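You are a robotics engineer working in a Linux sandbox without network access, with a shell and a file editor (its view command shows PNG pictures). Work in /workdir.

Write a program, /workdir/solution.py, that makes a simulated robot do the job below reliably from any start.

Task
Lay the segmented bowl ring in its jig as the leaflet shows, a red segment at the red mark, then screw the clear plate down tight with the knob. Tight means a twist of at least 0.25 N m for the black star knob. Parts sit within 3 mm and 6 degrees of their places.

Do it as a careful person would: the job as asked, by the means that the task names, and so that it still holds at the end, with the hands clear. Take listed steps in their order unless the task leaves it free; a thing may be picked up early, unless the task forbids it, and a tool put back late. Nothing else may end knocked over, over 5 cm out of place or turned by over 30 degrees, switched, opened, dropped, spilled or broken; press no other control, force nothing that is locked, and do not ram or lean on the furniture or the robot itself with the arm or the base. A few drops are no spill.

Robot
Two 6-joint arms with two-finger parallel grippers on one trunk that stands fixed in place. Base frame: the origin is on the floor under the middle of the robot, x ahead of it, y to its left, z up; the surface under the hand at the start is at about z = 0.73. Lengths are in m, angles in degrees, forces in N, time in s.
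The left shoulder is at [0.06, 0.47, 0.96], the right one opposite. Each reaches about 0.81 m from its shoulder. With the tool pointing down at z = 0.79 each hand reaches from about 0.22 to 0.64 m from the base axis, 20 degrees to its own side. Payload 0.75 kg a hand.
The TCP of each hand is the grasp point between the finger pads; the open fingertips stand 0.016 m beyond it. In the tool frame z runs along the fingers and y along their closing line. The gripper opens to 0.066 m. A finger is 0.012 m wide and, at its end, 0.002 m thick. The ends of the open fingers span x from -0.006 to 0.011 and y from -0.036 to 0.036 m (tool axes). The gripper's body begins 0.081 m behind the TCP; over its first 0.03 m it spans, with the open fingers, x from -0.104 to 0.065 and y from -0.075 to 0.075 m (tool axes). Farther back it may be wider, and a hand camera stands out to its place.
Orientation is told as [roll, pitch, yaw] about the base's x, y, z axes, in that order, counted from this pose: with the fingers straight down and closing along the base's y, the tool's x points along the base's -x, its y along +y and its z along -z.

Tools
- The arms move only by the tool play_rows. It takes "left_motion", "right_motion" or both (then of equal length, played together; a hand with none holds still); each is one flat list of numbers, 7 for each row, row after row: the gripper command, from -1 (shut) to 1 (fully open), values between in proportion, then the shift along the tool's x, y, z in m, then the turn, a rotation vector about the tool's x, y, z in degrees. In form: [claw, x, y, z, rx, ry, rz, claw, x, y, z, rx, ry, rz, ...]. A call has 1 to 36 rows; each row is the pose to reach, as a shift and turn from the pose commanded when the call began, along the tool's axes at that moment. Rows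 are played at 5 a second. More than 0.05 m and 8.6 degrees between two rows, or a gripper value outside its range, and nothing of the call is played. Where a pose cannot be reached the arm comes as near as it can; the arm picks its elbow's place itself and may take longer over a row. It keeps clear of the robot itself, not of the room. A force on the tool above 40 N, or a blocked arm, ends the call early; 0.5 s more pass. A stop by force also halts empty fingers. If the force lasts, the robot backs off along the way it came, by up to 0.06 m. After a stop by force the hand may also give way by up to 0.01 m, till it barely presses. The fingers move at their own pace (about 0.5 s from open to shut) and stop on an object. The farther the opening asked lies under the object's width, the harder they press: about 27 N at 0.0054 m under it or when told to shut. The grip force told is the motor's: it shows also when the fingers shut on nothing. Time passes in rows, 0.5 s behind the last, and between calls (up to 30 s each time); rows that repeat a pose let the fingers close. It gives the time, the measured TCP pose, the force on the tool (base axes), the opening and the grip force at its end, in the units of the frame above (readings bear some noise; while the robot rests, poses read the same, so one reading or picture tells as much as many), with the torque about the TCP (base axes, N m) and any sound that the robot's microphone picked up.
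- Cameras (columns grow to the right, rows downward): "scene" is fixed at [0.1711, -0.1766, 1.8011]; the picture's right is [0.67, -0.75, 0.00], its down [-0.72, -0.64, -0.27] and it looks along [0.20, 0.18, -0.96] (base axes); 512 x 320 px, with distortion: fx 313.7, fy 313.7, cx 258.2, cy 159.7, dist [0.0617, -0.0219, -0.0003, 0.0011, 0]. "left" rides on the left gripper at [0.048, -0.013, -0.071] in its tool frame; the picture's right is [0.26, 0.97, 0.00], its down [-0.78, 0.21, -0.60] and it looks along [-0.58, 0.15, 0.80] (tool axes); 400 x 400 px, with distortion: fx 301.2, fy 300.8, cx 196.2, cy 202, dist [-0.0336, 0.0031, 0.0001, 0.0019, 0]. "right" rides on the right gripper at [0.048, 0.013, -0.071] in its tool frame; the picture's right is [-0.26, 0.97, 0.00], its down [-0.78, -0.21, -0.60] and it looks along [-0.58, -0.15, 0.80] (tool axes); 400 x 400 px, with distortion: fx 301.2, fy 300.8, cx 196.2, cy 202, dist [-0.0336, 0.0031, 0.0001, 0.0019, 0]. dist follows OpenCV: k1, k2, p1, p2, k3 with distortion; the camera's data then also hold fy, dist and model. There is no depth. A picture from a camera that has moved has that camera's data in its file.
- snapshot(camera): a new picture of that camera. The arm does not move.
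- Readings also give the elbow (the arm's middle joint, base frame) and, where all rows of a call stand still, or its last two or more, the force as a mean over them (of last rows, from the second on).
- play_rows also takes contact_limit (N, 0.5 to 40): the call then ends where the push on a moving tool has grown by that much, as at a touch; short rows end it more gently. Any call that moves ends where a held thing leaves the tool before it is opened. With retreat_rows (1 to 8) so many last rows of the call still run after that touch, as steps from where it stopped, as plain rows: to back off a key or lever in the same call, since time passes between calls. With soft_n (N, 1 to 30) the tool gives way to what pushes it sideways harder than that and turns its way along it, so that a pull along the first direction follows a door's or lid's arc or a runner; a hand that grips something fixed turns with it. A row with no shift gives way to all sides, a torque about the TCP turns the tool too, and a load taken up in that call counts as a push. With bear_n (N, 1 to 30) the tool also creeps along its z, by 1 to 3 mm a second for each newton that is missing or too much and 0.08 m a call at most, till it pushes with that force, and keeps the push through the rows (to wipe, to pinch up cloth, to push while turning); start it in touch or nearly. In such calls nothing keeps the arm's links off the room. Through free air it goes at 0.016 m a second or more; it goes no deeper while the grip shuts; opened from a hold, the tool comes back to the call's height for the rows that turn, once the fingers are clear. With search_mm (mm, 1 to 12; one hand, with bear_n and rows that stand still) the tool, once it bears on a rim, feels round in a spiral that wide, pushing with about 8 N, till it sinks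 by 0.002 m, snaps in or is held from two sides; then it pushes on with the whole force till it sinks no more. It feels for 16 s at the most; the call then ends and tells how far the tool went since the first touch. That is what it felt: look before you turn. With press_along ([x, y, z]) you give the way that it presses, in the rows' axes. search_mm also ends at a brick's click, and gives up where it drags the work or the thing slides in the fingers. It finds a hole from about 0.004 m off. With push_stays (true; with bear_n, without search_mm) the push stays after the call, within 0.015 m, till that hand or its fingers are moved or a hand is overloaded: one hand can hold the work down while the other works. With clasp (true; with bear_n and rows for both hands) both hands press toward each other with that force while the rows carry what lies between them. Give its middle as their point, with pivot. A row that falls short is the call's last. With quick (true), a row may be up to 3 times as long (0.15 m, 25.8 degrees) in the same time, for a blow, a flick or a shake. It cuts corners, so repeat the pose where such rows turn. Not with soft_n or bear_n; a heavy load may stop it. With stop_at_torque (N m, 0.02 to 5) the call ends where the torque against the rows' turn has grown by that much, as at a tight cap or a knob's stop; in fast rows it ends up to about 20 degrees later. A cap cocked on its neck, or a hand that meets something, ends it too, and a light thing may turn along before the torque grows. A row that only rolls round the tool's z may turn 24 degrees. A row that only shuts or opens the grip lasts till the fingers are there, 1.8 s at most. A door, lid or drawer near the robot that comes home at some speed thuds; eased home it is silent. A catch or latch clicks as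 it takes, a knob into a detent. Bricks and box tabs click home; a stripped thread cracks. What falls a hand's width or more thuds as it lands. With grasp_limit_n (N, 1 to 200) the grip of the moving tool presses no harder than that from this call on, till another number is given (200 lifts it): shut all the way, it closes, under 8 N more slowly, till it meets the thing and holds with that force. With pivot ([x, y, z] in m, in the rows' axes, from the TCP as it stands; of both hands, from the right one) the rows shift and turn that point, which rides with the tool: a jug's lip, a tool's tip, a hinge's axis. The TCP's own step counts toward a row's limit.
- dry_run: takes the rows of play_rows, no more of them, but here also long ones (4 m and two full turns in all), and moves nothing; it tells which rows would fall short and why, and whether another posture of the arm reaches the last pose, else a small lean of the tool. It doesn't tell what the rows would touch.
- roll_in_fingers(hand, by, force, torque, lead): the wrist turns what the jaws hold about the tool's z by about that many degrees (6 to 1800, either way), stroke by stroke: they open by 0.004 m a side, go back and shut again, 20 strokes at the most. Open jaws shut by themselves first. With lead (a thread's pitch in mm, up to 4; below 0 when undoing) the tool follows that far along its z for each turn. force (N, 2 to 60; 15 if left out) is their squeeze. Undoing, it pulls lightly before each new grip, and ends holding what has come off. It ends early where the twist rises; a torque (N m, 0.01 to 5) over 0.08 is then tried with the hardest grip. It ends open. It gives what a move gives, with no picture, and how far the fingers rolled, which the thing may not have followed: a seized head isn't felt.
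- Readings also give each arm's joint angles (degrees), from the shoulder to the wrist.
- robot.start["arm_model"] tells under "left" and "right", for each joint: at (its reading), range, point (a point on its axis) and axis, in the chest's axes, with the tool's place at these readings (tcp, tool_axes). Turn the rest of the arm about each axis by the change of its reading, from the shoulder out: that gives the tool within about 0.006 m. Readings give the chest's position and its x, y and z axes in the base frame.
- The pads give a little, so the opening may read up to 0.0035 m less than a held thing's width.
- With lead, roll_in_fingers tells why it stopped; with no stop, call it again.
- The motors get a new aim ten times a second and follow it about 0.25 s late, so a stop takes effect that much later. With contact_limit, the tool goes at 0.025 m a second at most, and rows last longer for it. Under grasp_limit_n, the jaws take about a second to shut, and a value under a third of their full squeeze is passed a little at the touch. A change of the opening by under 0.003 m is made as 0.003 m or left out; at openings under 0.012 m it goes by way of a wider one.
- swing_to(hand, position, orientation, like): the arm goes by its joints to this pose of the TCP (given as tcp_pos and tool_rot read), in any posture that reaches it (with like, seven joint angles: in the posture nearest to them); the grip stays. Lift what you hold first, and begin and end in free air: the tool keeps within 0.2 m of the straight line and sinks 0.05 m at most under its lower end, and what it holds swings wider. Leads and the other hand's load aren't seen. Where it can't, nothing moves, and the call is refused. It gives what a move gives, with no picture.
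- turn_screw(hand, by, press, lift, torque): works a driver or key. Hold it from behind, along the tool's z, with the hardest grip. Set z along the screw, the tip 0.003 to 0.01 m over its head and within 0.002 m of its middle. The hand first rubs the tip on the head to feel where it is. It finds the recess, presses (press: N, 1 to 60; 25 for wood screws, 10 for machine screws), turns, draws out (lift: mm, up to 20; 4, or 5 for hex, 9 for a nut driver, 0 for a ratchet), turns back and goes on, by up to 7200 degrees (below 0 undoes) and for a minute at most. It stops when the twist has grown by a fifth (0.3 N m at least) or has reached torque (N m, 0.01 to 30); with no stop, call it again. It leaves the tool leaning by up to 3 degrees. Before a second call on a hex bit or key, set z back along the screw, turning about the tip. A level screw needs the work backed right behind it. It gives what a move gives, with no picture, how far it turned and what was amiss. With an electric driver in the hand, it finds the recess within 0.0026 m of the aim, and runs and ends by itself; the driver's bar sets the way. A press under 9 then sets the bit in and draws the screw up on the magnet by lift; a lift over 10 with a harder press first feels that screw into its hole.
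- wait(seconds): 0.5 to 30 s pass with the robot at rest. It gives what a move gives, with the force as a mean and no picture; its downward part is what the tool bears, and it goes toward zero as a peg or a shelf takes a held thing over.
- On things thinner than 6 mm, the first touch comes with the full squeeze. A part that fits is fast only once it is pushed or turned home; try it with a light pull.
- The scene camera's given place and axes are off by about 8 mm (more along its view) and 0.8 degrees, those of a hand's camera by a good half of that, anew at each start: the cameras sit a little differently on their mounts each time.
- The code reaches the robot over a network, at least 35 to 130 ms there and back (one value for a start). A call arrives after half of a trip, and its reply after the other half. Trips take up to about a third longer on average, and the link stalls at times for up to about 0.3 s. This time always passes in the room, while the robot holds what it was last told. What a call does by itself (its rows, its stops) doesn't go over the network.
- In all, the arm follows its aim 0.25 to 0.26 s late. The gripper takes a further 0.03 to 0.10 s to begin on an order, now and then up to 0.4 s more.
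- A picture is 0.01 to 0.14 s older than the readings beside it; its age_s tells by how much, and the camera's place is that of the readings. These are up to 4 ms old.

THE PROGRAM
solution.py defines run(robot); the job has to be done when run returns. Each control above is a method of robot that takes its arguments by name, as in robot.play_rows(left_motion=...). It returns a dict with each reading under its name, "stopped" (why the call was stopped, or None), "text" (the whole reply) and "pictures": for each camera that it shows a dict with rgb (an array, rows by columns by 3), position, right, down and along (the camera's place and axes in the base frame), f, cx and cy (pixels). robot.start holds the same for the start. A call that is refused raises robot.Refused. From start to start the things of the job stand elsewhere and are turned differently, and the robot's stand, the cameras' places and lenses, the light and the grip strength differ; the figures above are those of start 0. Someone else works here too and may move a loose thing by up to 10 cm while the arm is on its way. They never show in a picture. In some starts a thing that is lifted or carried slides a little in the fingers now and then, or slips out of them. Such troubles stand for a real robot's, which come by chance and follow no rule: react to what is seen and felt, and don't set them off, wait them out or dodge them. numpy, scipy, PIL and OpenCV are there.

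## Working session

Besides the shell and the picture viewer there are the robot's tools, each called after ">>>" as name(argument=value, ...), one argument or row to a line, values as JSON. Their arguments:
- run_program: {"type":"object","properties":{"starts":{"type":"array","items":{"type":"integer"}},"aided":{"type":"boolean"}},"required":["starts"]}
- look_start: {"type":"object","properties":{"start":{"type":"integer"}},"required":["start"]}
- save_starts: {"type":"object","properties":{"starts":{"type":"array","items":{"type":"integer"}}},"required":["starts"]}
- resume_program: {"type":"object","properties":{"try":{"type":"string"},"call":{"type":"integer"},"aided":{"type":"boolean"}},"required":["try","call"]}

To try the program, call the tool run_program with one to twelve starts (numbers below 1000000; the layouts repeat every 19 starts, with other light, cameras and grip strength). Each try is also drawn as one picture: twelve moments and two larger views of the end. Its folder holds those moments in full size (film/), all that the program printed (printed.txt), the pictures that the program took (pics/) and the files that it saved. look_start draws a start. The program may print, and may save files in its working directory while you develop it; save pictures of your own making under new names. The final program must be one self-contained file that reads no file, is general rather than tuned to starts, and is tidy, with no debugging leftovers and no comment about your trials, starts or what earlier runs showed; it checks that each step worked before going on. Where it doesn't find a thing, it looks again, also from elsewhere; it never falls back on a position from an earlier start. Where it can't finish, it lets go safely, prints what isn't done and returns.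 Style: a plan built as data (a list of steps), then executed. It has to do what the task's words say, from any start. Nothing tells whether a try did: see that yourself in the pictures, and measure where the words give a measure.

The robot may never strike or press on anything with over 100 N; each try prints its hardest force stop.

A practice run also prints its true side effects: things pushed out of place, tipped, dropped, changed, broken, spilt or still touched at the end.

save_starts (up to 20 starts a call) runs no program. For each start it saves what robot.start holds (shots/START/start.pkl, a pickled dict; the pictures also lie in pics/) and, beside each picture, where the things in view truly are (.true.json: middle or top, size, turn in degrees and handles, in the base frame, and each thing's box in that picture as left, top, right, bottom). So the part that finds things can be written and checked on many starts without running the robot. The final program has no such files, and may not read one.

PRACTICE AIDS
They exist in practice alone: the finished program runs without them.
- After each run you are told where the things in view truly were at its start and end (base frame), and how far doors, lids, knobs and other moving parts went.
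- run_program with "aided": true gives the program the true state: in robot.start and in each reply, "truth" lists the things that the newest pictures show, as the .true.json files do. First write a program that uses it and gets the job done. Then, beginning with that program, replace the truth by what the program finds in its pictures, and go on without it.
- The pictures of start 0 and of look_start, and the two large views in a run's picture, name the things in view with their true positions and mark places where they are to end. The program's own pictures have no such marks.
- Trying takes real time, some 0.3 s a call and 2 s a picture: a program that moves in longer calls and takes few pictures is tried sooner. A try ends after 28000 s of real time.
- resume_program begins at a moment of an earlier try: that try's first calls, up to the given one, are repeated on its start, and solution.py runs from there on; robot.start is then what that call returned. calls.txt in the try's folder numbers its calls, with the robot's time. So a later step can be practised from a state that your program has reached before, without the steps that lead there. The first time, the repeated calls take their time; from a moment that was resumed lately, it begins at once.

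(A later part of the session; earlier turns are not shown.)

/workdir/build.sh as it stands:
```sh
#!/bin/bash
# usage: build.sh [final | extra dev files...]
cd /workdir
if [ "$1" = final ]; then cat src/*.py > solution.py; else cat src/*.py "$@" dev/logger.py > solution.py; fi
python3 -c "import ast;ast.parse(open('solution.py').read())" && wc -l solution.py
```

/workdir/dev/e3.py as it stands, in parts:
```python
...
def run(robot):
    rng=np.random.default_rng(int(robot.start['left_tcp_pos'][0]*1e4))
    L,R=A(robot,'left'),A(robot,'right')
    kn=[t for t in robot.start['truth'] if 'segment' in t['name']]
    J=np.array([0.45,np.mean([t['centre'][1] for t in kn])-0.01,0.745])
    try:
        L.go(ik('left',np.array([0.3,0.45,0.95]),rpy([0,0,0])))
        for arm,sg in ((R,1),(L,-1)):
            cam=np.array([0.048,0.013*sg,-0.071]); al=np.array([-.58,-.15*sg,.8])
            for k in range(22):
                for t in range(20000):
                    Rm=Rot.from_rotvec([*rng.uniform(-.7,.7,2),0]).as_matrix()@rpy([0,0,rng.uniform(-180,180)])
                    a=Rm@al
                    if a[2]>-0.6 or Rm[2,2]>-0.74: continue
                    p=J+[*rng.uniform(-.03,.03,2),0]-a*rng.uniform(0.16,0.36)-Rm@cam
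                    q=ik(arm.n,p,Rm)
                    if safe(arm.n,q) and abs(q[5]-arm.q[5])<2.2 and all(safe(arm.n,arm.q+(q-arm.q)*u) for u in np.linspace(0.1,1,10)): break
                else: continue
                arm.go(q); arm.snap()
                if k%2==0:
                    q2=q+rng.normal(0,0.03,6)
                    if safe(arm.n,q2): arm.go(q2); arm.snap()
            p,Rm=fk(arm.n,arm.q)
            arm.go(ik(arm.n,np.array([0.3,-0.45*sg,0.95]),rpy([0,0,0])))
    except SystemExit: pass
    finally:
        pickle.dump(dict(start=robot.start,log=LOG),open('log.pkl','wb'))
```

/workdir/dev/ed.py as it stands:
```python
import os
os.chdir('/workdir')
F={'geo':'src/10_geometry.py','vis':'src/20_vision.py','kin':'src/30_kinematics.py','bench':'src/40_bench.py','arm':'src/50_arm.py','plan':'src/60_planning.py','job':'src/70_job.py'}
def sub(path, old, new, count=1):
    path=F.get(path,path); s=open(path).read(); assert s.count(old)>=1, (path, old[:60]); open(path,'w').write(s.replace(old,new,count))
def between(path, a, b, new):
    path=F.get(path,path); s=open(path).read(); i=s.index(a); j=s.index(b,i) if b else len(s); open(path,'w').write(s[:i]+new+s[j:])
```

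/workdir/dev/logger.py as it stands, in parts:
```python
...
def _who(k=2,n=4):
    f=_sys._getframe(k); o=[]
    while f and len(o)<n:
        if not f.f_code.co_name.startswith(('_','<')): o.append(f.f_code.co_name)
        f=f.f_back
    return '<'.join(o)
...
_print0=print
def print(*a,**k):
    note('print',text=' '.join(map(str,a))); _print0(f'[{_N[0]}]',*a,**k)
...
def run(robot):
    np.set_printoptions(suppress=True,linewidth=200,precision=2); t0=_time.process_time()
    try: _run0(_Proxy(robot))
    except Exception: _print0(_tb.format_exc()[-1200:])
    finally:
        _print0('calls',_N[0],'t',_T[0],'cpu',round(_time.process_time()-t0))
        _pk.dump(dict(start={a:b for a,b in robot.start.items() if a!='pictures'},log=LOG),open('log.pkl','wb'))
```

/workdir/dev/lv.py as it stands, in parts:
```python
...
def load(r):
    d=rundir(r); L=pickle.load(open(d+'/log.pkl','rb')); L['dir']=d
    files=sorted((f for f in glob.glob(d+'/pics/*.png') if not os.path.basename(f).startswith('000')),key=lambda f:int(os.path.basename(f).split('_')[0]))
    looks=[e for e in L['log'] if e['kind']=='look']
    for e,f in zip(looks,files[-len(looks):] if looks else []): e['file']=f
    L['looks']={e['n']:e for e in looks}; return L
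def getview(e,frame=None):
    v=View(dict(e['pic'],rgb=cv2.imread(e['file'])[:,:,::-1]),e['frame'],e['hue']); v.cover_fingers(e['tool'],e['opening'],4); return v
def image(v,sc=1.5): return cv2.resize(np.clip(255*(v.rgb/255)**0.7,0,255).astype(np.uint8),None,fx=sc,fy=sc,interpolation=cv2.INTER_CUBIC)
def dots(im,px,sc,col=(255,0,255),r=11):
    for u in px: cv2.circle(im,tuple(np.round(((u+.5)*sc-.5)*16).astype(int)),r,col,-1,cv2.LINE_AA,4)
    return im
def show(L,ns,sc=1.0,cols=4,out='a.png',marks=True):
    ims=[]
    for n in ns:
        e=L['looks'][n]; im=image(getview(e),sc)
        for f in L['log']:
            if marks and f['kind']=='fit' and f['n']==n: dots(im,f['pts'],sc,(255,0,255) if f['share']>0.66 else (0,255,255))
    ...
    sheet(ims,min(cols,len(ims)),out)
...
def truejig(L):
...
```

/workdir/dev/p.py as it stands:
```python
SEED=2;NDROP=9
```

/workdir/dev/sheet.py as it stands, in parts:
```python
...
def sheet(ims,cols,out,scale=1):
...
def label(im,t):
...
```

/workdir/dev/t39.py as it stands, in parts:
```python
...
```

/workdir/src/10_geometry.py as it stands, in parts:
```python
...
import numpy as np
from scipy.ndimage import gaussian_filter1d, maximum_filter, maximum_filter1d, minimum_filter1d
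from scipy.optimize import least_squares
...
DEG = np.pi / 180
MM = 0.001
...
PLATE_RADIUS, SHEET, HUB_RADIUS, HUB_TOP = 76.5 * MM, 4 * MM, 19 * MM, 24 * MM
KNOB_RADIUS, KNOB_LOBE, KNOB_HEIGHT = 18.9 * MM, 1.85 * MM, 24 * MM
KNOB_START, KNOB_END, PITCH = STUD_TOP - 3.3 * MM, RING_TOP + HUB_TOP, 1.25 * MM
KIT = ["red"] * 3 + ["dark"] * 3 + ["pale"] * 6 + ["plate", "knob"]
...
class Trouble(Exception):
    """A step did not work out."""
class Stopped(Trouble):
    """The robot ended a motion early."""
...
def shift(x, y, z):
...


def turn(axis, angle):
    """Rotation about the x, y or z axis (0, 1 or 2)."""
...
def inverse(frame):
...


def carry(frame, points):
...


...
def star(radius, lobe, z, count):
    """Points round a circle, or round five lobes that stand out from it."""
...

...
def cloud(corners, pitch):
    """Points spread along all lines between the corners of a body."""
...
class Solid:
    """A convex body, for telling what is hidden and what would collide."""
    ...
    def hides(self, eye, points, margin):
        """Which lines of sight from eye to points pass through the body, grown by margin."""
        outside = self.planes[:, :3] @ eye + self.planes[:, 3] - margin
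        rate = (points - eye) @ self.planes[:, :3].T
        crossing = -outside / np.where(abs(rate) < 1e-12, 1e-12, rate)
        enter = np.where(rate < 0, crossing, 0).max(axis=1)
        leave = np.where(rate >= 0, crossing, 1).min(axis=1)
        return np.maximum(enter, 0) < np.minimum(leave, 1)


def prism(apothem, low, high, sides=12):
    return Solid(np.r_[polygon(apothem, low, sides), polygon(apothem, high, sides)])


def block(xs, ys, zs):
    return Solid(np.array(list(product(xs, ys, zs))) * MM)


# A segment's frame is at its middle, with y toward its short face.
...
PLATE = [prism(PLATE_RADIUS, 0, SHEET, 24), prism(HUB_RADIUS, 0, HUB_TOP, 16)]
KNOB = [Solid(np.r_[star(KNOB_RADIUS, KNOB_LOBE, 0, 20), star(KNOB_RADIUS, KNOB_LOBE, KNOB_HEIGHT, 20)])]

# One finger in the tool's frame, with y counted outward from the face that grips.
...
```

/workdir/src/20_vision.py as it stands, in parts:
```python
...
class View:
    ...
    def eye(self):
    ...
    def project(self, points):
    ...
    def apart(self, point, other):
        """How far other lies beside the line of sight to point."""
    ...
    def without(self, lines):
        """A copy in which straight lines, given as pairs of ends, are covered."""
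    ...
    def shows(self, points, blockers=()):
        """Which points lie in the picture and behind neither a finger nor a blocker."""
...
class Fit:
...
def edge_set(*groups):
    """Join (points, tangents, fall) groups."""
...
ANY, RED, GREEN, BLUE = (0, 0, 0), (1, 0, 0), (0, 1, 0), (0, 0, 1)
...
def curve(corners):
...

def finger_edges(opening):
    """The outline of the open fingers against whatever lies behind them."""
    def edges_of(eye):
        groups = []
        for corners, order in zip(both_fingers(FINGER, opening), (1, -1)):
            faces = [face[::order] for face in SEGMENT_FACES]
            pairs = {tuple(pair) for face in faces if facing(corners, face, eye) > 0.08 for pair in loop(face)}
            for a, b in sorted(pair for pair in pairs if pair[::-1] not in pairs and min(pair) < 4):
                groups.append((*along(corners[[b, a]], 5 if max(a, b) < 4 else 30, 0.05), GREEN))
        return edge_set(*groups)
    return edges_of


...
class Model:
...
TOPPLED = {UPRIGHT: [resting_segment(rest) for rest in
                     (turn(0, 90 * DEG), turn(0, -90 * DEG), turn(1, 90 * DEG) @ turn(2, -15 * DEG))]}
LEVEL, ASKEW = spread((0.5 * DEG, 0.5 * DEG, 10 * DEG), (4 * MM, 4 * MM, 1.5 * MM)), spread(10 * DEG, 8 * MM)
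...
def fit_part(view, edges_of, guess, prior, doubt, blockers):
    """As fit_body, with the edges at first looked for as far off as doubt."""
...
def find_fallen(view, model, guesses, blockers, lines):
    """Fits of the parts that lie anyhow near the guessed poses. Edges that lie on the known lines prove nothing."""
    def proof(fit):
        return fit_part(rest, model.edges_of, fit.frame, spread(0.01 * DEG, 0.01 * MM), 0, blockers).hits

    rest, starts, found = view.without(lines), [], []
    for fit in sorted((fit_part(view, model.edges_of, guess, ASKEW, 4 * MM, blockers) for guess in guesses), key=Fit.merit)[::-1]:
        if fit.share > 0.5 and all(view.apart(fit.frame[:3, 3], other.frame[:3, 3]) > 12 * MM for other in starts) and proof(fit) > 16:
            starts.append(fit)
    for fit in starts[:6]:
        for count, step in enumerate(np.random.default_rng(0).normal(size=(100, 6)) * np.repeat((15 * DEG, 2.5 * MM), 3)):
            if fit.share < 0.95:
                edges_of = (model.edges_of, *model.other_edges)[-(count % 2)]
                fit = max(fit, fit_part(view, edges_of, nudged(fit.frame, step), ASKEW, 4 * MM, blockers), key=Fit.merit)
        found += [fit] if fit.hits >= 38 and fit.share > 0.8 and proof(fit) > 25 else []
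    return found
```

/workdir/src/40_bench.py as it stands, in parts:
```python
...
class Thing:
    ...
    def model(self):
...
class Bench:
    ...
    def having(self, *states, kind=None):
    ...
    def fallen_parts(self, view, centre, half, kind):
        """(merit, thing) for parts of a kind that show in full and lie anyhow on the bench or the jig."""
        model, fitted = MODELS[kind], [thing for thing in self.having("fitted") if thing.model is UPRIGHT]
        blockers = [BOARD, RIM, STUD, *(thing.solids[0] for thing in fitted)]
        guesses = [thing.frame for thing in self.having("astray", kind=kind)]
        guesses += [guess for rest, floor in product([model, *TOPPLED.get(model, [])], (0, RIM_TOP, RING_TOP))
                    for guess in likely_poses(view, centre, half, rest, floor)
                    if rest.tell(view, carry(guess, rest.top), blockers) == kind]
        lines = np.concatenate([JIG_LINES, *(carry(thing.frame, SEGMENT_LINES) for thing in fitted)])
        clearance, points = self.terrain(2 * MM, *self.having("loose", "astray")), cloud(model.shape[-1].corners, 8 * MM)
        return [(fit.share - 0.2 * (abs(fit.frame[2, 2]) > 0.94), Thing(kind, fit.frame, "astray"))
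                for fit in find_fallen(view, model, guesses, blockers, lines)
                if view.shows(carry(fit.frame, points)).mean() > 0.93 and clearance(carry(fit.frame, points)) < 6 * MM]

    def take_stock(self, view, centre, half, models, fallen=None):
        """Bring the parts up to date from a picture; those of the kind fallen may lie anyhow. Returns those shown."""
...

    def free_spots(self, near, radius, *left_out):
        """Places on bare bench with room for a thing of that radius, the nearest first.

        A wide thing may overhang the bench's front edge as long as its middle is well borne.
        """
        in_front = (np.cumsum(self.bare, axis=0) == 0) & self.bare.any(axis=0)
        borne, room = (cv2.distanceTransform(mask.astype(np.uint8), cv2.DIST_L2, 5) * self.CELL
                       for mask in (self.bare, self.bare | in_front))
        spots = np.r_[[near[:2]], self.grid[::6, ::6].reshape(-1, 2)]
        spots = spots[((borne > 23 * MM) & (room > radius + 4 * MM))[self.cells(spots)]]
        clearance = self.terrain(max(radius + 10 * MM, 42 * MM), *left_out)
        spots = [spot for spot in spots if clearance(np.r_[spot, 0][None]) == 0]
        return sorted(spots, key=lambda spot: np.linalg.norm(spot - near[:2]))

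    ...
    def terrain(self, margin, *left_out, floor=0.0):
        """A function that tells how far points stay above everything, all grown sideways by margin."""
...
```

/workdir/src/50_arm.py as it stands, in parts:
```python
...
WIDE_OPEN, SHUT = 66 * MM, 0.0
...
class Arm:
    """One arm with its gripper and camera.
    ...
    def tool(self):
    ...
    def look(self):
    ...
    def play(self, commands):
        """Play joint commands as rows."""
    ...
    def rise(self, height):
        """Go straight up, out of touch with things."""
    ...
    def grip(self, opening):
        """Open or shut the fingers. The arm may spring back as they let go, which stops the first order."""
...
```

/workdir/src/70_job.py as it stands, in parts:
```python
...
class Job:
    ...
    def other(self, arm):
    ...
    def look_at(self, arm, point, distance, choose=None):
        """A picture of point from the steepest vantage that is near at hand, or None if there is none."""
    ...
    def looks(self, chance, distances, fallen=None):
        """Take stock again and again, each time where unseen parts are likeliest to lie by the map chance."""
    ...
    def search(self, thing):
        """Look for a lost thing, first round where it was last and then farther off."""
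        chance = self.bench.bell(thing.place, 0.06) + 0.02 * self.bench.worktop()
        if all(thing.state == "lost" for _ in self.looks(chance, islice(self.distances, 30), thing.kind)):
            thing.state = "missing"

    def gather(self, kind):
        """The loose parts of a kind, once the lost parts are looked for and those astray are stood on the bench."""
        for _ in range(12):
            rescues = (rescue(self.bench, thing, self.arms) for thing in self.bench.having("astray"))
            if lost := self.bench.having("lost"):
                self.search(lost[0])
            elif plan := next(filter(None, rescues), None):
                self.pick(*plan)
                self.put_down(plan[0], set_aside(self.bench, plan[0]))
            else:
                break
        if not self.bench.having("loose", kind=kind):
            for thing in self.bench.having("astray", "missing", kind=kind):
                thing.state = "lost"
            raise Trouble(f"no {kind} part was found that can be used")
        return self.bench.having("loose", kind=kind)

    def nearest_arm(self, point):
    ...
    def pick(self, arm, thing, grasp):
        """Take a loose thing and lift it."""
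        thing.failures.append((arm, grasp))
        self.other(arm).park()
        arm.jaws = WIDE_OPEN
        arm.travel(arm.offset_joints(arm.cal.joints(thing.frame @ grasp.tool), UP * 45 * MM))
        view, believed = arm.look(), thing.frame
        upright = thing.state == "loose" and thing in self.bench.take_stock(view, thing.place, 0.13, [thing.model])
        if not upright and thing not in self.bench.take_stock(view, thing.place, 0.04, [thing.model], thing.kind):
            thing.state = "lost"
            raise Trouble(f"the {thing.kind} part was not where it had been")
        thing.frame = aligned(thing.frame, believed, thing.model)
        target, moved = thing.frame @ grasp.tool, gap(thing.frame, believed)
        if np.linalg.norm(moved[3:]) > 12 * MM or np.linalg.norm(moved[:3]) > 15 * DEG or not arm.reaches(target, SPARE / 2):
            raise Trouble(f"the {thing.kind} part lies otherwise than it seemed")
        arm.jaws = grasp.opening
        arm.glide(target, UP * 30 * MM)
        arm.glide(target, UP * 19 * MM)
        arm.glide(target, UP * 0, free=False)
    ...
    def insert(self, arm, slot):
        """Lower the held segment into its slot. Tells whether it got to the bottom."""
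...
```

```bash
cd /workdir && cat > dev/ed4.py <<'E'
import sys; sys.path.insert(0,'dev')
from ed import *
sub('vis','''        if fit.share > 0.5 and all(view.apart(fit.frame[:3, 3], other.frame[:3, 3]) > 12 * MM for other in starts) and proof(fit) > 16:
            starts.append(fit)
    for fit in starts[:6]:
        for count, step in enumerate(np.random.default_rng(0).normal(size=(100, 6)) * np.repeat((15 * DEG, 2.5 * MM), 3)):
''','''        alike = sum(view.apart(fit.frame[:3, 3], other.frame[:3, 3]) < 15 * MM for other in starts)
        starts += [fit] if fit.share > 0.5 and alike < 3 and proof(fit) > 12 else []
    for fit in starts[:10]:
        for count, step in enumerate(dice.normal(size=(90, 6)) * np.repeat((15 * DEG, 2.5 * MM), 3)):
''')
sub('vis','rest, starts, found = view.without(lines), [], []','rest, starts, found, dice = view.without(lines), [], [], np.random.default_rng(0)')
sub('bench','clearance(carry(fit.frame, points)) < 6 * MM]','clearance(carry(fit.frame, points)) < 14 * MM]')
sub('bench','''    def free_spots(''','''    def confirm(self, view, thing):
        """Measure a thing's pose anew in a close picture. Where it does not show, it is lost."""
        upright = thing.state == "loose" and thing in self.take_stock(view, thing.place, 0.13, [thing.model])
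        if not upright and thing not in self.take_stock(view, thing.place, 0.04, [thing.model], thing.kind):
            thing.state = "lost"
        return thing.state != "lost"

    def free_spots(''')
between('job','        view, believed = arm.look(), thing.frame','            raise Trouble(f"the {thing.kind} part was not','''        believed = thing.frame
        if not self.bench.confirm(arm.look(), thing):
''')
between('job','        if all(thing.state == "lost" for _ in self.looks(','    def gather(','''        for _ in self.looks(chance, islice(self.distances, 30), thing.kind):
            if thing.state == "astray" and (view := self.look_at(self.nearest_arm(thing.place), thing.place, 0.14)):
                self.bench.confirm(view, thing)
            if thing.state != "lost":
                return
        thing.state = "missing"

''')
E
python3 dev/ed4.py && ./build.sh && python3 dev/t40.py 038 039 -v | grep -v ^hit; cat > dev/e18.py <<'E'
# deliberate drops while carrying, in the real flow, to test the recovery
_rng=np.random.default_rng(SEED); _fol=Arm.follow; _left=dict(DROPS)
def _fdrop(s,path,*a,**k):
    w=_who(1,6)
    if s.thing and _left.get(s.thing.kind,0)>0 and ('travel<onto_stud' in w or 'travel<insert' in w):
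        near=[i for i,q in enumerate(path) if RMIN<=np.linalg.norm((s.cal.tool(q)@s.in_hand)[:2,3])<RMAX]
        if near:
            _left[s.thing.kind]-=1; _fol(s,path[:_rng.choice(near)+1]); f=s.tool@s.in_hand
            print('DROP',s.thing.kind,f[:3,3]/MM,'tilt %.0f'%np.degrees(np.arccos(f[2,2])))
            s.grip(s.opening+.012); s.play([s.command]*4); s.rise(.035); s.grip(SHUT); raise Stopped('dropped')
    return _fol(s,path,*a,**k)
Arm.follow=_fdrop
_search=Job.search
def _s(self,thing):
    n=_N[0]; _search(self,thing); print('  search',thing.kind,thing.state,thing.place/MM,thing.frame[2,:3],_N[0]-n)
Job.search=_s
TRIES=14
E
echo "SEED=1;DROPS=dict(plate=3,knob=3);RMIN=0;RMAX=.13" > dev/p.py; python3 dev/resume.py 037_start58 "thread_plate" - dev/p.py dev/e18.py
```

```text
1844 solution.py
pics 60 s/pic 7.8
far  hit 59 miss 5 false 3 pos err [ 2.1  9.5 17.8] tilt err [ 1.2  7.  88.8] bad 10
near hit 4 miss 0 false 0 pos err [1.1 3.7 4.6] tilt err [ 1.4  7.9 10.3] bad 1
miss 038:249:56:-37:33 pale d 0.21 tilt 28
false 038:270:-40:-17:14 pale d 0.24 tilt 0
miss 038:272:56:-37:33 pale d 0.18 tilt 28
false 038:272:51:32:15 pale d 0.18 tilt 0
miss 038:298:-48:-30:32 pale d 0.22 tilt 91
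miss 038:319:56:-37:33 pale d 0.25 tilt 28
miss 039:210:-126:-3:16 pale d 0.21 tilt 90
false 039:288:-115:-56:7 pale d 0.22 tilt 0
1864 solution.py
037_start58 call 325
```

>>> resume_program(
  try="037_start58",
  call=325,
  aided=true,
)

```text
start 58: the program ran to its end; ended at 4601 s after 1102 calls; force stops 0; side effects: none; picture: runs/040_start58/film.png
truly, at the start (base frame, m): red segment middle [0.38, 0.241, 0.741], turned -134.0 degrees; pale segment middle [0.404, -0.244, 0.741], turned 80.0 degrees; dark segment middle [0.285, -0.012, 0.741], turned 150.0 degrees; pale segment middle [0.328, -0.231, 0.741], turned 175.0 degrees; red segment middle [0.406, -0.348, 0.741], turned 41.0 degrees; pale segment middle [0.291, 0.358, 0.741], turned 16.0 degrees; dark segment middle [0.252, -0.256, 0.741], turned -157.0 degrees; red segment middle [0.256, -0.413, 0.741], turned 157.0 degrees; pale segment middle [0.313, 0.238, 0.741], turned -138.0 degrees; dark segment middle [0.303, -0.331, 0.741], turned -88.0 degrees; clear press plate middle [0.549, 0.249, 0.742], turned 108.0 degrees; black star knob middle [0.468, -0.263, 0.742], turned 63.0 degrees; ring leaflet middle [0.634, -0.082, 0.863], turned -90.0 degrees; timber offcut middle [0.65, 0.19, 1.28], turned -94.0 degrees; timber offcut middle [0.65, 0.105, 1.282], turned -91.0 degrees; timber offcut middle [0.65, -0.065, 1.277], turned -85.0 degrees
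truly, at the end (base frame, m): red segment middle [0.447, 0.003, 0.756], turned 151.0 degrees; pale segment middle [0.469, -0.082, 0.756], turned 60.0 degrees; dark segment middle [0.477, -0.051, 0.756], turned 91.0 degrees; pale segment middle [0.414, -0.112, 0.756], turned 0.0 degrees; red segment middle [0.352, -0.05, 0.756], turned -90.0 degrees; dark segment middle [0.384, 0.003, 0.756], turned -149.0 degrees; pale segment middle [0.361, -0.081, 0.756], turned -60.0 degrees; red segment middle [0.445, -0.105, 0.756], turned 29.0 degrees; pale segment middle [0.469, -0.02, 0.756], turned 120.0 degrees; dark segment middle [0.383, -0.103, 0.756], turned -31.0 degrees; pale segment middle [0.361, -0.019, 0.756], turned -120.0 degrees; clear press plate middle [0.462, 0.084, 0.762], turned 58.0 degrees; black star knob middle [0.468, -0.263, 0.742], turned 63.0 degrees; dark wooden button middle [0.315, 0.53, 0.749], turned -90.0 degrees; brass cap nut middle [0.315, 0.575, 0.758], turned -90.0 degrees; brass ferrule middle [0.315, 0.622, 0.757], turned -90.0 degrees
[335] DROP plate [16.58 23.17 84.92] tilt 1
[338] DROP plate [ 16.51  21.91 104.86] tilt 2
[341] DROP plate [ 16.21  22.87 132.67] tilt 4
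[345] Trying again: dropped
[432]   search plate missing [ 40.84 133.42  14.12] [-0.15 -0.19  0.97] 85
[432] Trying again: no plate part was found that can be used
[518]   search plate missing [ 46.05 131.02  17.4 ] [-0.09 -0.21  0.97] 85
[518] Trying again: no plate part was found that can be used
[601]   search plate missing [ 44.84 129.41  15.69] [-0.13 -0.22  0.97] 82
[601] Trying again: no plate part was found that can be used
[683]   search plate missing [ 46.66 127.49  11.48] [-0.08 -0.21  0.98] 82
[683] Trying again: no plate part was found that can be used
[770]   search plate missing [ 43.61 133.09  16.77] [-0.13 -0.18  0.97] 86
[770] Trying again: no plate part was found that can be used
[857]   search plate missing [ 40.15 131.53  18.93] [-0.38 -0.02  0.93] 86
[857] Trying again: no plate part was found that can be used
[942]   search plate missing [ 43.67 134.17  15.77] [-0.12 -0.14  0.98] 84
[942] Trying again: no plate part was found that can be used
[1019]   search plate missing [ 43.67 134.17  15.77] [-0.12 -0.14  0.98] 76
[1019] Trying again: no plate part was found that can be used
[1105]   search plate missing [ 43.19 133.64  16.07] [-0.13 -0.16  0.98] 85
[1105] Trying again: no plate part was found that can be used
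[1186]   search plate missing [ 44.7  129.    14.12] [-0.14 -0.21  0.97] 80
[1186] Trying again: no plate part was found that can be used
[1269]   search plate missing [ 44.31 132.19  18.36] [-0.11 -0.21  0.97] 82
[1269] Trying again: no plate part was found that can be used
[1347]   search plate missing [ 44.86 127.97  12.38] [-0.13 -0.21  0.97] 77
[1347] Trying again: no plate part was found that can be used
[1425]   search plate missing [ 45.19 129.34  14.94] [-0.12 -0.21  0.97] 77
[1425] Trying again: no plate part was found that can be used
[1425] Gave up (too many tries failed). Not done: thread the plate on the stud; lower the plate onto the ring; start the knob on the stud; screw the knob down tight
calls 1427 t 4600.8 cpu 677
```

```bash
cd /workdir && sed -i "s/    w=_who(1,6)$/    w=_who(2,2)/" dev/e18.py; python3 dev/lv.py 040 346 365 -g LOOK; python3 - <<'E'
import sys; sys.path.insert(0,'/workdir/dev')
from lv import *
L=load('040'); ns=[n for n,e in L['looks'].items() if n>345][:8]; show(L,ns,1.0,4); print(ns)
print([t for t in L['looks'][ns[0]]['truth'] if 'plate' in t['name']])
for e in L['log']:
    if e['kind']=='fit' and e['n'] in ns[:4] and e['share']>.9: print(e['n'],e['hits'],round(e['share'],2),e['frame'][:3,3]/MM,e['frame'][2,:3]*10)
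E
```

```text
351 r LOOK look_at<looks<search<gather open 55.0
353 r LOOK look_at<looks<search<gather open 55.0
356 l LOOK look_at<looks<search<gather open 66.0
359 r LOOK look_at<looks<search<gather open 55.0
362 l LOOK look_at<looks<search<gather open 66.0
365 r LOOK look_at<looks<search<gather open 55.0
[351, 353, 356, 359, 362, 365, 367, 370]
[{'name': 'clear press plate', 'centre': [0.462, 0.084, 0.762], 'size': [0.153, 0.153, 0.024], 'yaw': 58.0, 'tilt': 15, 'foot_top_z': [0.729, 0.794]}]
351 41 0.91 [ 34.8 -57.3  11.7] [ 0. -0. 10.]
351 45 1.0 [-32.4  58.3  11.7] [ 0. -0. 10.]
351 43 0.96 [67.2  0.8 11.7] [-0. -0. 10.]
356 82 0.95 [ 45.2 129.1  24.2] [-1.4 -2.4  9.6]
356 82 0.95 [ 45.2 129.1  24.2] [-1.4 -2.4  9.6]
356 80 0.92 [ 47.1 129.6  24.1] [-1.1 -2.2  9.7]
356 80 0.92 [ 46.8 129.   24.8] [-1.8 -2.   9.6]
356 81 0.93 [ 46.9 129.1  24.8] [-2.  -1.7  9.6]
356 80 0.92 [ 45.2 129.3  23.8] [-2.4 -1.3  9.6]
356 81 0.94 [ 44.8 128.4  25.9] [-2.7 -1.4  9.5]
356 81 0.94 [ 44.9 128.6  25.3] [-2.4 -1.9  9.5]
356 78 0.91 [ 44.7 127.9  27. ] [-3.3  0.5  9.4]
356 81 0.94 [ 44.5 128.7  25.4] [-2.4 -1.9  9.5]
356 81 0.93 [ 44.8 128.7  25.3] [-2.6 -1.5  9.5]
356 82 0.95 [ 44.8 128.9  24.8] [-2.8 -0.8  9.6]
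356 82 0.95 [ 44.8 128.9  24.8] [-2.8 -0.8  9.6]
356 82 0.94 [ 45.  129.1  24.4] [-1.2 -2.6  9.6]
356 79 0.91 [ 45.4 128.7  25.1] [-0.5 -2.9  9.6]
356 80 0.92 [ 45.6 128.8  24.8] [-0.8 -2.8  9.6]
356 83 0.95 [ 44.9 129.5  23.6] [-1.3 -2.4  9.6]
356 82 0.94 [ 44.9 129.5  23.6] [-1.3 -2.4  9.6]
```

View /workdir/dev/a.png

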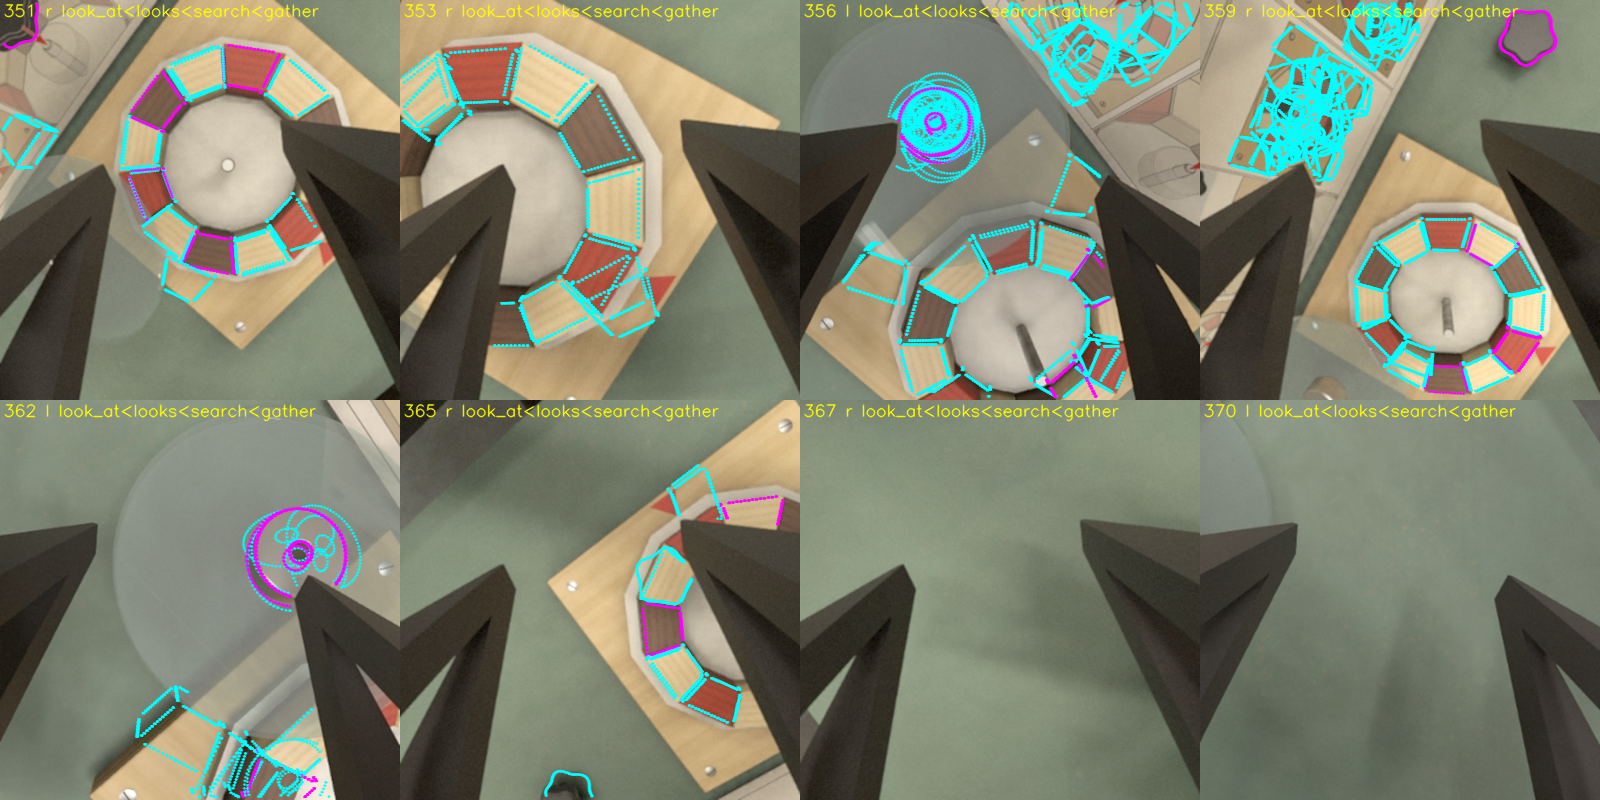

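```bash
cd /workdir && cat > dev/ed5.py <<'E'
import sys; sys.path.insert(0,'dev')
from ed import *
sub('bench','''        clearance, points = self.terrain(2 * MM, *self.having("loose", "astray")), cloud(model.shape[-1].corners, 8 * MM)
''','''        clearance = self.terrain(2 * MM, *self.having("loose", "astray"))
        points = [cloud(solid.corners, 8 * MM) for solid in model.shape]
''')
sub('bench','''if view.shows(carry(fit.frame, points)).mean() > 0.93 and clearance(carry(fit.frame, points)) < 14 * MM]''','''if view.shows(carry(fit.frame, points[-1])).mean() > 0.9 and clearance(carry(fit.frame, points[0])) < 14 * MM]''')
sub('dev/e18.py',"thing.frame[2,:3],_N[0]-n)\n","thing.frame[2,:3],_N[0]-n)\n    if thing.state=='missing': raise SystemExit\n")
sub('dev/logger.py',"    except Exception: _print0(_tb.format_exc()[-1200:])","    except SystemExit: pass\n    except Exception: _print0(_tb.format_exc()[-1200:])")
E
python3 dev/ed5.py; python3 dev/resume.py 037_start58 "thread_plate" - dev/p.py dev/e18.py
```

```text
1867 solution.py
037_start58 call 325
```

>>> resume_program(
  try="037_start58",
  call=325,
  aided=true,
)

```text
start 58: the program ran to its end; ended at 1706 s after 325 calls; force stops 0; side effects: none; picture: runs/041_start58/film.png
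truly, at the start (base frame, m): red segment middle [0.38, 0.241, 0.741], turned -134.0 degrees; pale segment middle [0.404, -0.244, 0.741], turned 80.0 degrees; dark segment middle [0.285, -0.012, 0.741], turned 150.0 degrees; pale segment middle [0.328, -0.231, 0.741], turned 175.0 degrees; red segment middle [0.406, -0.348, 0.741], turned 41.0 degrees; pale segment middle [0.291, 0.358, 0.741], turned 16.0 degrees; dark segment middle [0.252, -0.256, 0.741], turned -157.0 degrees; red segment middle [0.256, -0.413, 0.741], turned 157.0 degrees; pale segment middle [0.313, 0.238, 0.741], turned -138.0 degrees; dark segment middle [0.303, -0.331, 0.741], turned -88.0 degrees; clear press plate middle [0.549, 0.249, 0.742], turned 108.0 degrees; black star knob middle [0.468, -0.263, 0.742], turned 63.0 degrees; ring leaflet middle [0.634, -0.082, 0.863], turned -90.0 degrees; timber offcut middle [0.65, 0.19, 1.28], turned -94.0 degrees; timber offcut middle [0.65, 0.105, 1.282], turned -91.0 degrees; timber offcut middle [0.65, -0.065, 1.277], turned -85.0 degrees
truly, at the end (base frame, m): pale segment middle [0.469, -0.081, 0.756], turned 60.0 degrees; pale segment middle [0.414, -0.112, 0.756], turned 0.0 degrees; red segment middle [0.353, -0.05, 0.756], turned -90.0 degrees; dark segment middle [0.383, 0.003, 0.756], turned -149.0 degrees; red segment middle [0.446, -0.104, 0.756], turned 30.0 degrees; pale segment middle [0.361, -0.019, 0.756], turned -120.0 degrees; clear press plate middle [0.415, -0.05, 0.779], turned -98.0 degrees; black star knob middle [0.237, -0.056, 0.744], turned -72.0 degrees; pale cross head middle [0.465, 0.545, 0.753], turned -12.0 degrees; dark wooden button middle [0.315, 0.53, 0.749], turned -90.0 degrees; brass cap nut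 middle [0.315, 0.575, 0.758], turned -90.0 degrees; dark tapered head middle [0.495, 0.65, 0.767], turned -90.0 degrees; fittings block middle [0.315, 0.6, 0.74], turned -90.0 degrees; brass ferrule middle [0.315, 0.622, 0.757], turned -90.0 degrees; long pale square blank middle [0.6, 0.43, 1.288], turned -88.0 degrees
[335] DROP plate [16.77 22.05 85.73] tilt 1
[339] Trying again: dropped
[352]   search plate astray [ 48.55 122.92  24.98] [-0.01 -0.34  0.94] 11
[377] DROP plate [11.7  33.54 75.55] tilt 15
[381] Trying again: dropped
[392]   search plate astray [ 43.19 113.77  28.01] [-0.24 -0.33  0.91] 9
[417] DROP plate [ 2.52  7.87 88.35] tilt 5
[421] Trying again: dropped
[433]   search plate loose [ 47.52 168.86  -0.01] [-0. -0.  1.] 10
[472] DROP knob [ 0.19 -0.82 95.24] tilt 2
[476] Trying again: dropped
[538]   search knob astray [-2.47  1.38 63.85] [-0.02  0.13  0.99] 60
[562] DROP knob [-130.4    10.32   44.45] tilt 3
[566] Trying again: dropped
[650]   search knob missing [-128.3     9.87   79.18] [0.11 0.03 0.99] 82
calls 650 t 1705.7 cpu 136
```

```bash
cd /workdir; python3 - <<'E'
import sys; sys.path.insert(0,'/workdir/dev')
from lv import *
L=load('041'); J=inverse(truejig(L)); o=[]
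for n,e in L['looks'].items():
    k=[t for t in e['truth'] or [] if 'knob' in t['name']]
    if k and n>476:
        c=carry(J,k[0]['centre'])
        if getview(e).shows(c+star(.02,0,0,8)).all(): o.append((n,c,k[0]))
print([(n,*(c/MM).round().astype(int).tolist()) for n,c,k in o]); print(o[0][2]); print(o[-1][2])
A=[x for x in o if x[0]<540][:4]+[x for x in o if x[0]>566][:4]
open('args.txt','w').write(' '.join(f"041:{n}:{c[0]*1e3:.0f}:{c[1]*1e3:.0f}:{c[2]*1e3:.0f}" for n,c,k in A))
E
python3 dev/t39.py $(cat dev/args.txt)
```

```text
[(480, 1, 0, 80), (486, 1, 0, 80), (495, 1, 0, 80), (538, 1, 0, 80), (540, 1, 0, 80), (555, -147, 1, 12), (572, -178, -6, 14), (613, -178, -6, 14)]
{'name': 'black star knob', 'centre': [0.416, -0.05, 0.81], 'size': [0.04, 0.039, 0.024], 'yaw': 61.0, 'tilt': 0, 'foot_top_z': [0.798, 0.822]}
{'name': 'black star knob', 'centre': [0.237, -0.056, 0.744], 'size': [0.04, 0.039, 0.024], 'yaw': -72.0, 'tilt': 52, 'foot_top_z': [0.717, 0.771]}
041:480:1:0:80 knob_edges 80 1.0
041:486:1:0:80 knob_edges 75 0.94
041:495:1:0:80 knob_edges 48 0.98
041:538:1:0:80 knob_edges 79 0.99
041:572:-178:-6:14 knob_edges 61 0.76
041:613:-178:-6:14 knob_edges 39 0.49
```

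View /workdir/dev/a.png

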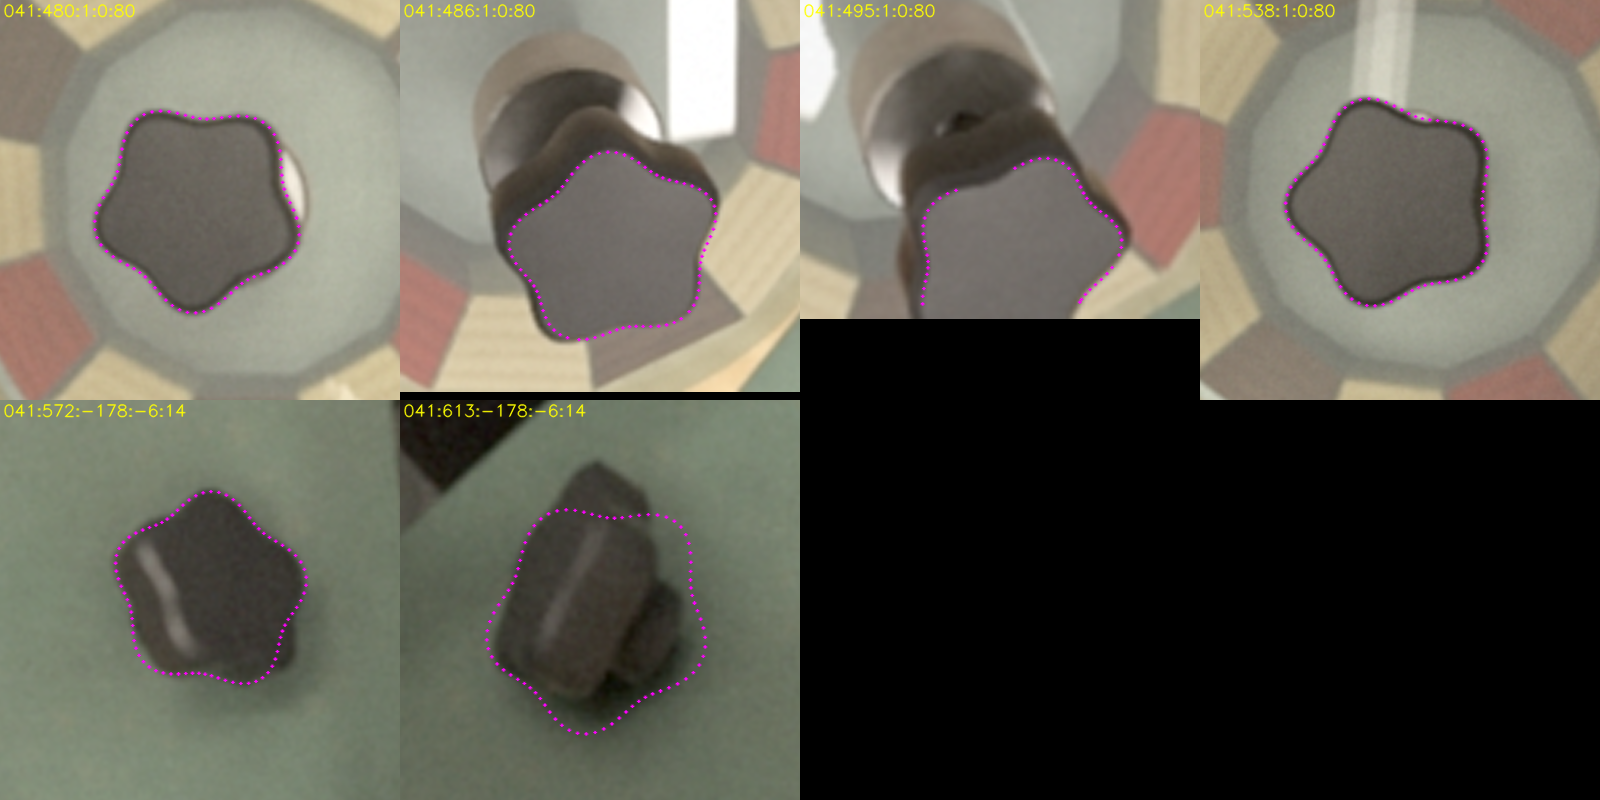

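```bash
cd /workdir
cat > dev/ed6.py <<'E'
import sys; sys.path.insert(0,'dev')
from ed import *
sub('geo','''KNOB_RADIUS, KNOB_LOBE, KNOB_HEIGHT = 18.9 * MM, 1.85 * MM, 24 * MM
''','''KNOB_RADIUS, KNOB_LOBE, KNOB_HEIGHT, BOSS_RADIUS, BOSS_HEIGHT = 18.9 * MM, 1.85 * MM, 24 * MM, 9.5 * MM, 10 * MM
''')
sub('geo','''KNOB = [Solid(np.r_[star(KNOB_RADIUS, KNOB_LOBE, 0, 20), star(KNOB_RADIUS, KNOB_LOBE, KNOB_HEIGHT, 20)])]
''','''KNOB = [prism(BOSS_RADIUS, 0, BOSS_HEIGHT, 20),
        Solid(np.concatenate([star(KNOB_RADIUS - bevel, KNOB_LOBE, z + side * (2 * MM - bevel), 30)
                              for z, side in ((BOSS_HEIGHT, 1), (KNOB_HEIGHT, -1)) for bevel in (0, 2 * MM)]))]
''')
sub('geo','''        return np.maximum(enter, 0) < np.minimum(leave, 1)
''','''        return np.maximum(enter, 0) < np.minimum(leave, 1)

    def silhouette(self, eye, count):
        """Points spread evenly round the body's outline as seen from eye."""
        rays = self.corners - eye
        flat = rays @ null_space(eye[None]) / (rays @ eye)[:, None]
        ring = ConvexHull(flat).vertices
        ring = np.r_[ring, ring[0]]
        run = np.r_[0, np.cumsum(np.linalg.norm(np.diff(flat[ring], axis=0), axis=1))]
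        return np.stack([np.interp(np.arange(count) * run[-1] / count, run, axis) for axis in self.corners[ring].T], axis=1)
''')
sub('geo','from scipy.ndimage','from scipy.linalg import null_space\nfrom scipy.ndimage')
sub('vis','''def finger_edges(''','''def knob_outline(eye):
    """The outline of the knob's boss and head together, from whatever side."""
    groups = []
    for solid, other, count in zip(KNOB, KNOB[::-1], (40, 80)):
        points, tangents = curve(solid.silhouette(eye, count))
        outer = ~other.hides(eye, 2 * points - eye, 0)
        groups.append((points[outer], tangents[outer], ANY))
    return edge_set(*groups)


def finger_edges(''')
E
python3 dev/ed6.py && ./build.sh && cat > dev/t44.py <<'E'
import sys; sys.path.insert(0,'/workdir/dev')
import lv
from lv import *
L=load('041'); c=np.array([-178,-6,14])*MM; V=[getview(L['looks'][n]) for n in (572,613)]
def shape(rb,hb,bev):
    lv.KNOB[:]=[prism(rb*MM,0,hb*MM,20),Solid(np.concatenate([star(KNOB_RADIUS-b,KNOB_LOBE,z+s*(bev*MM-b),30) for z,s in((hb*MM,1),(KNOB_HEIGHT,-1)) for b in (0,bev*MM)]))]
best=[]
for v in V:
    R=[fit_part(v,knob_outline,shift(*c)@turn(2,a*DEG)@turn(1,-52*DEG)@shift(0,0,-.012),ASKEW,4*MM,[]) for a in range(0,360,15)]
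    f=max(R,key=Fit.merit); best.append(f); print(f.hits,round(f.share,2),carry(f.frame,[0,0,.012])/MM,f.frame[:3,2]*10,f.frame[2,:2]*10)
for p in product((8,9,10,11),(9,10,11,12),(1.5,2.5)):
    shape(*p); F=[fit_part(v,knob_outline,f.frame,ASKEW,3*MM,[]) for v,f in zip(V,best)]; print(p,[round(float(f.share),2) for f in F],end=' | ')
shape(9.5,10,2); ims=[]
for v,f in zip(V,best):
    s=500/(70*v.focal[0]*MM/np.linalg.norm(c-v.eye)); im=image(v,s); dots(im,v.project(carry(f.frame,knob_outline(carry(inverse(f.frame),v.eye))[0])),s,r=20)
    u=(v.project(c)*s).astype(int); ims.append(np.ascontiguousarray(cv2.copyMakeBorder(im,250,250,250,250,0)[u[1]:u[1]+500,u[0]:u[0]+500]))
sheet(ims,2,'a.png')
E
python3 dev/t44.py
```

```text
1868 solution.py
70 0.88 [-176.7   -5.8    6.9] [-6.9 -4.3  5.9] [ 7.8 -2.1]
78 0.91 [-179.4   -6.9   10.9] [-7.  -4.   5.9] [ 7.9 -1.3]
(8, 9, 1.5) [0.8, 0.6] | (8, 9, 2.5) [0.88, 0.69] | (8, 10, 1.5) [0.82, 0.73] | (8, 10, 2.5) [0.88, 0.84] | (8, 11, 1.5) [0.86, 0.87] | (8, 11, 2.5) [0.88, 0.93] | (8, 12, 1.5) [0.89, 0.98] | (8, 12, 2.5) [0.88, 0.86] | (9, 9, 1.5) [0.8, 0.77] | (9, 9, 2.5) [0.88, 0.84] | (9, 10, 1.5) [0.85, 0.83] | (9, 10, 2.5) [0.89, 0.93] | (9, 11, 1.5) [0.89, 0.93] | (9, 11, 2.5) [0.9, 0.99] | (9, 12, 1.5) [0.9, 0.94] | (9, 12, 2.5) [0.91, 0.77] | (10, 9, 1.5) [0.8, 0.73] | (10, 9, 2.5) [0.86, 0.78] | (10, 10, 1.5) [0.81, 0.79] | (10, 10, 2.5) [0.87, 0.84] | (10, 11, 1.5) [0.85, 0.84] | (10, 11, 2.5) [0.89, 0.74] | (10, 12, 1.5) [0.87, 0.71] | (10, 12, 2.5) [0.89, 0.68] | (11, 9, 1.5) [0.76, 0.71] | (11, 9, 2.5) [0.86, 0.8] | (11, 10, 1.5) [0.73, 0.75] | (11, 10, 2.5) [0.85, 0.79] | (11, 11, 1.5) [0.76, 0.74] | (11, 11, 2.5) [0.83, 0.73] | (11, 12, 1.5) [0.81, 0.74] | (11, 12, 2.5) [0.81, 0.67] | 
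```

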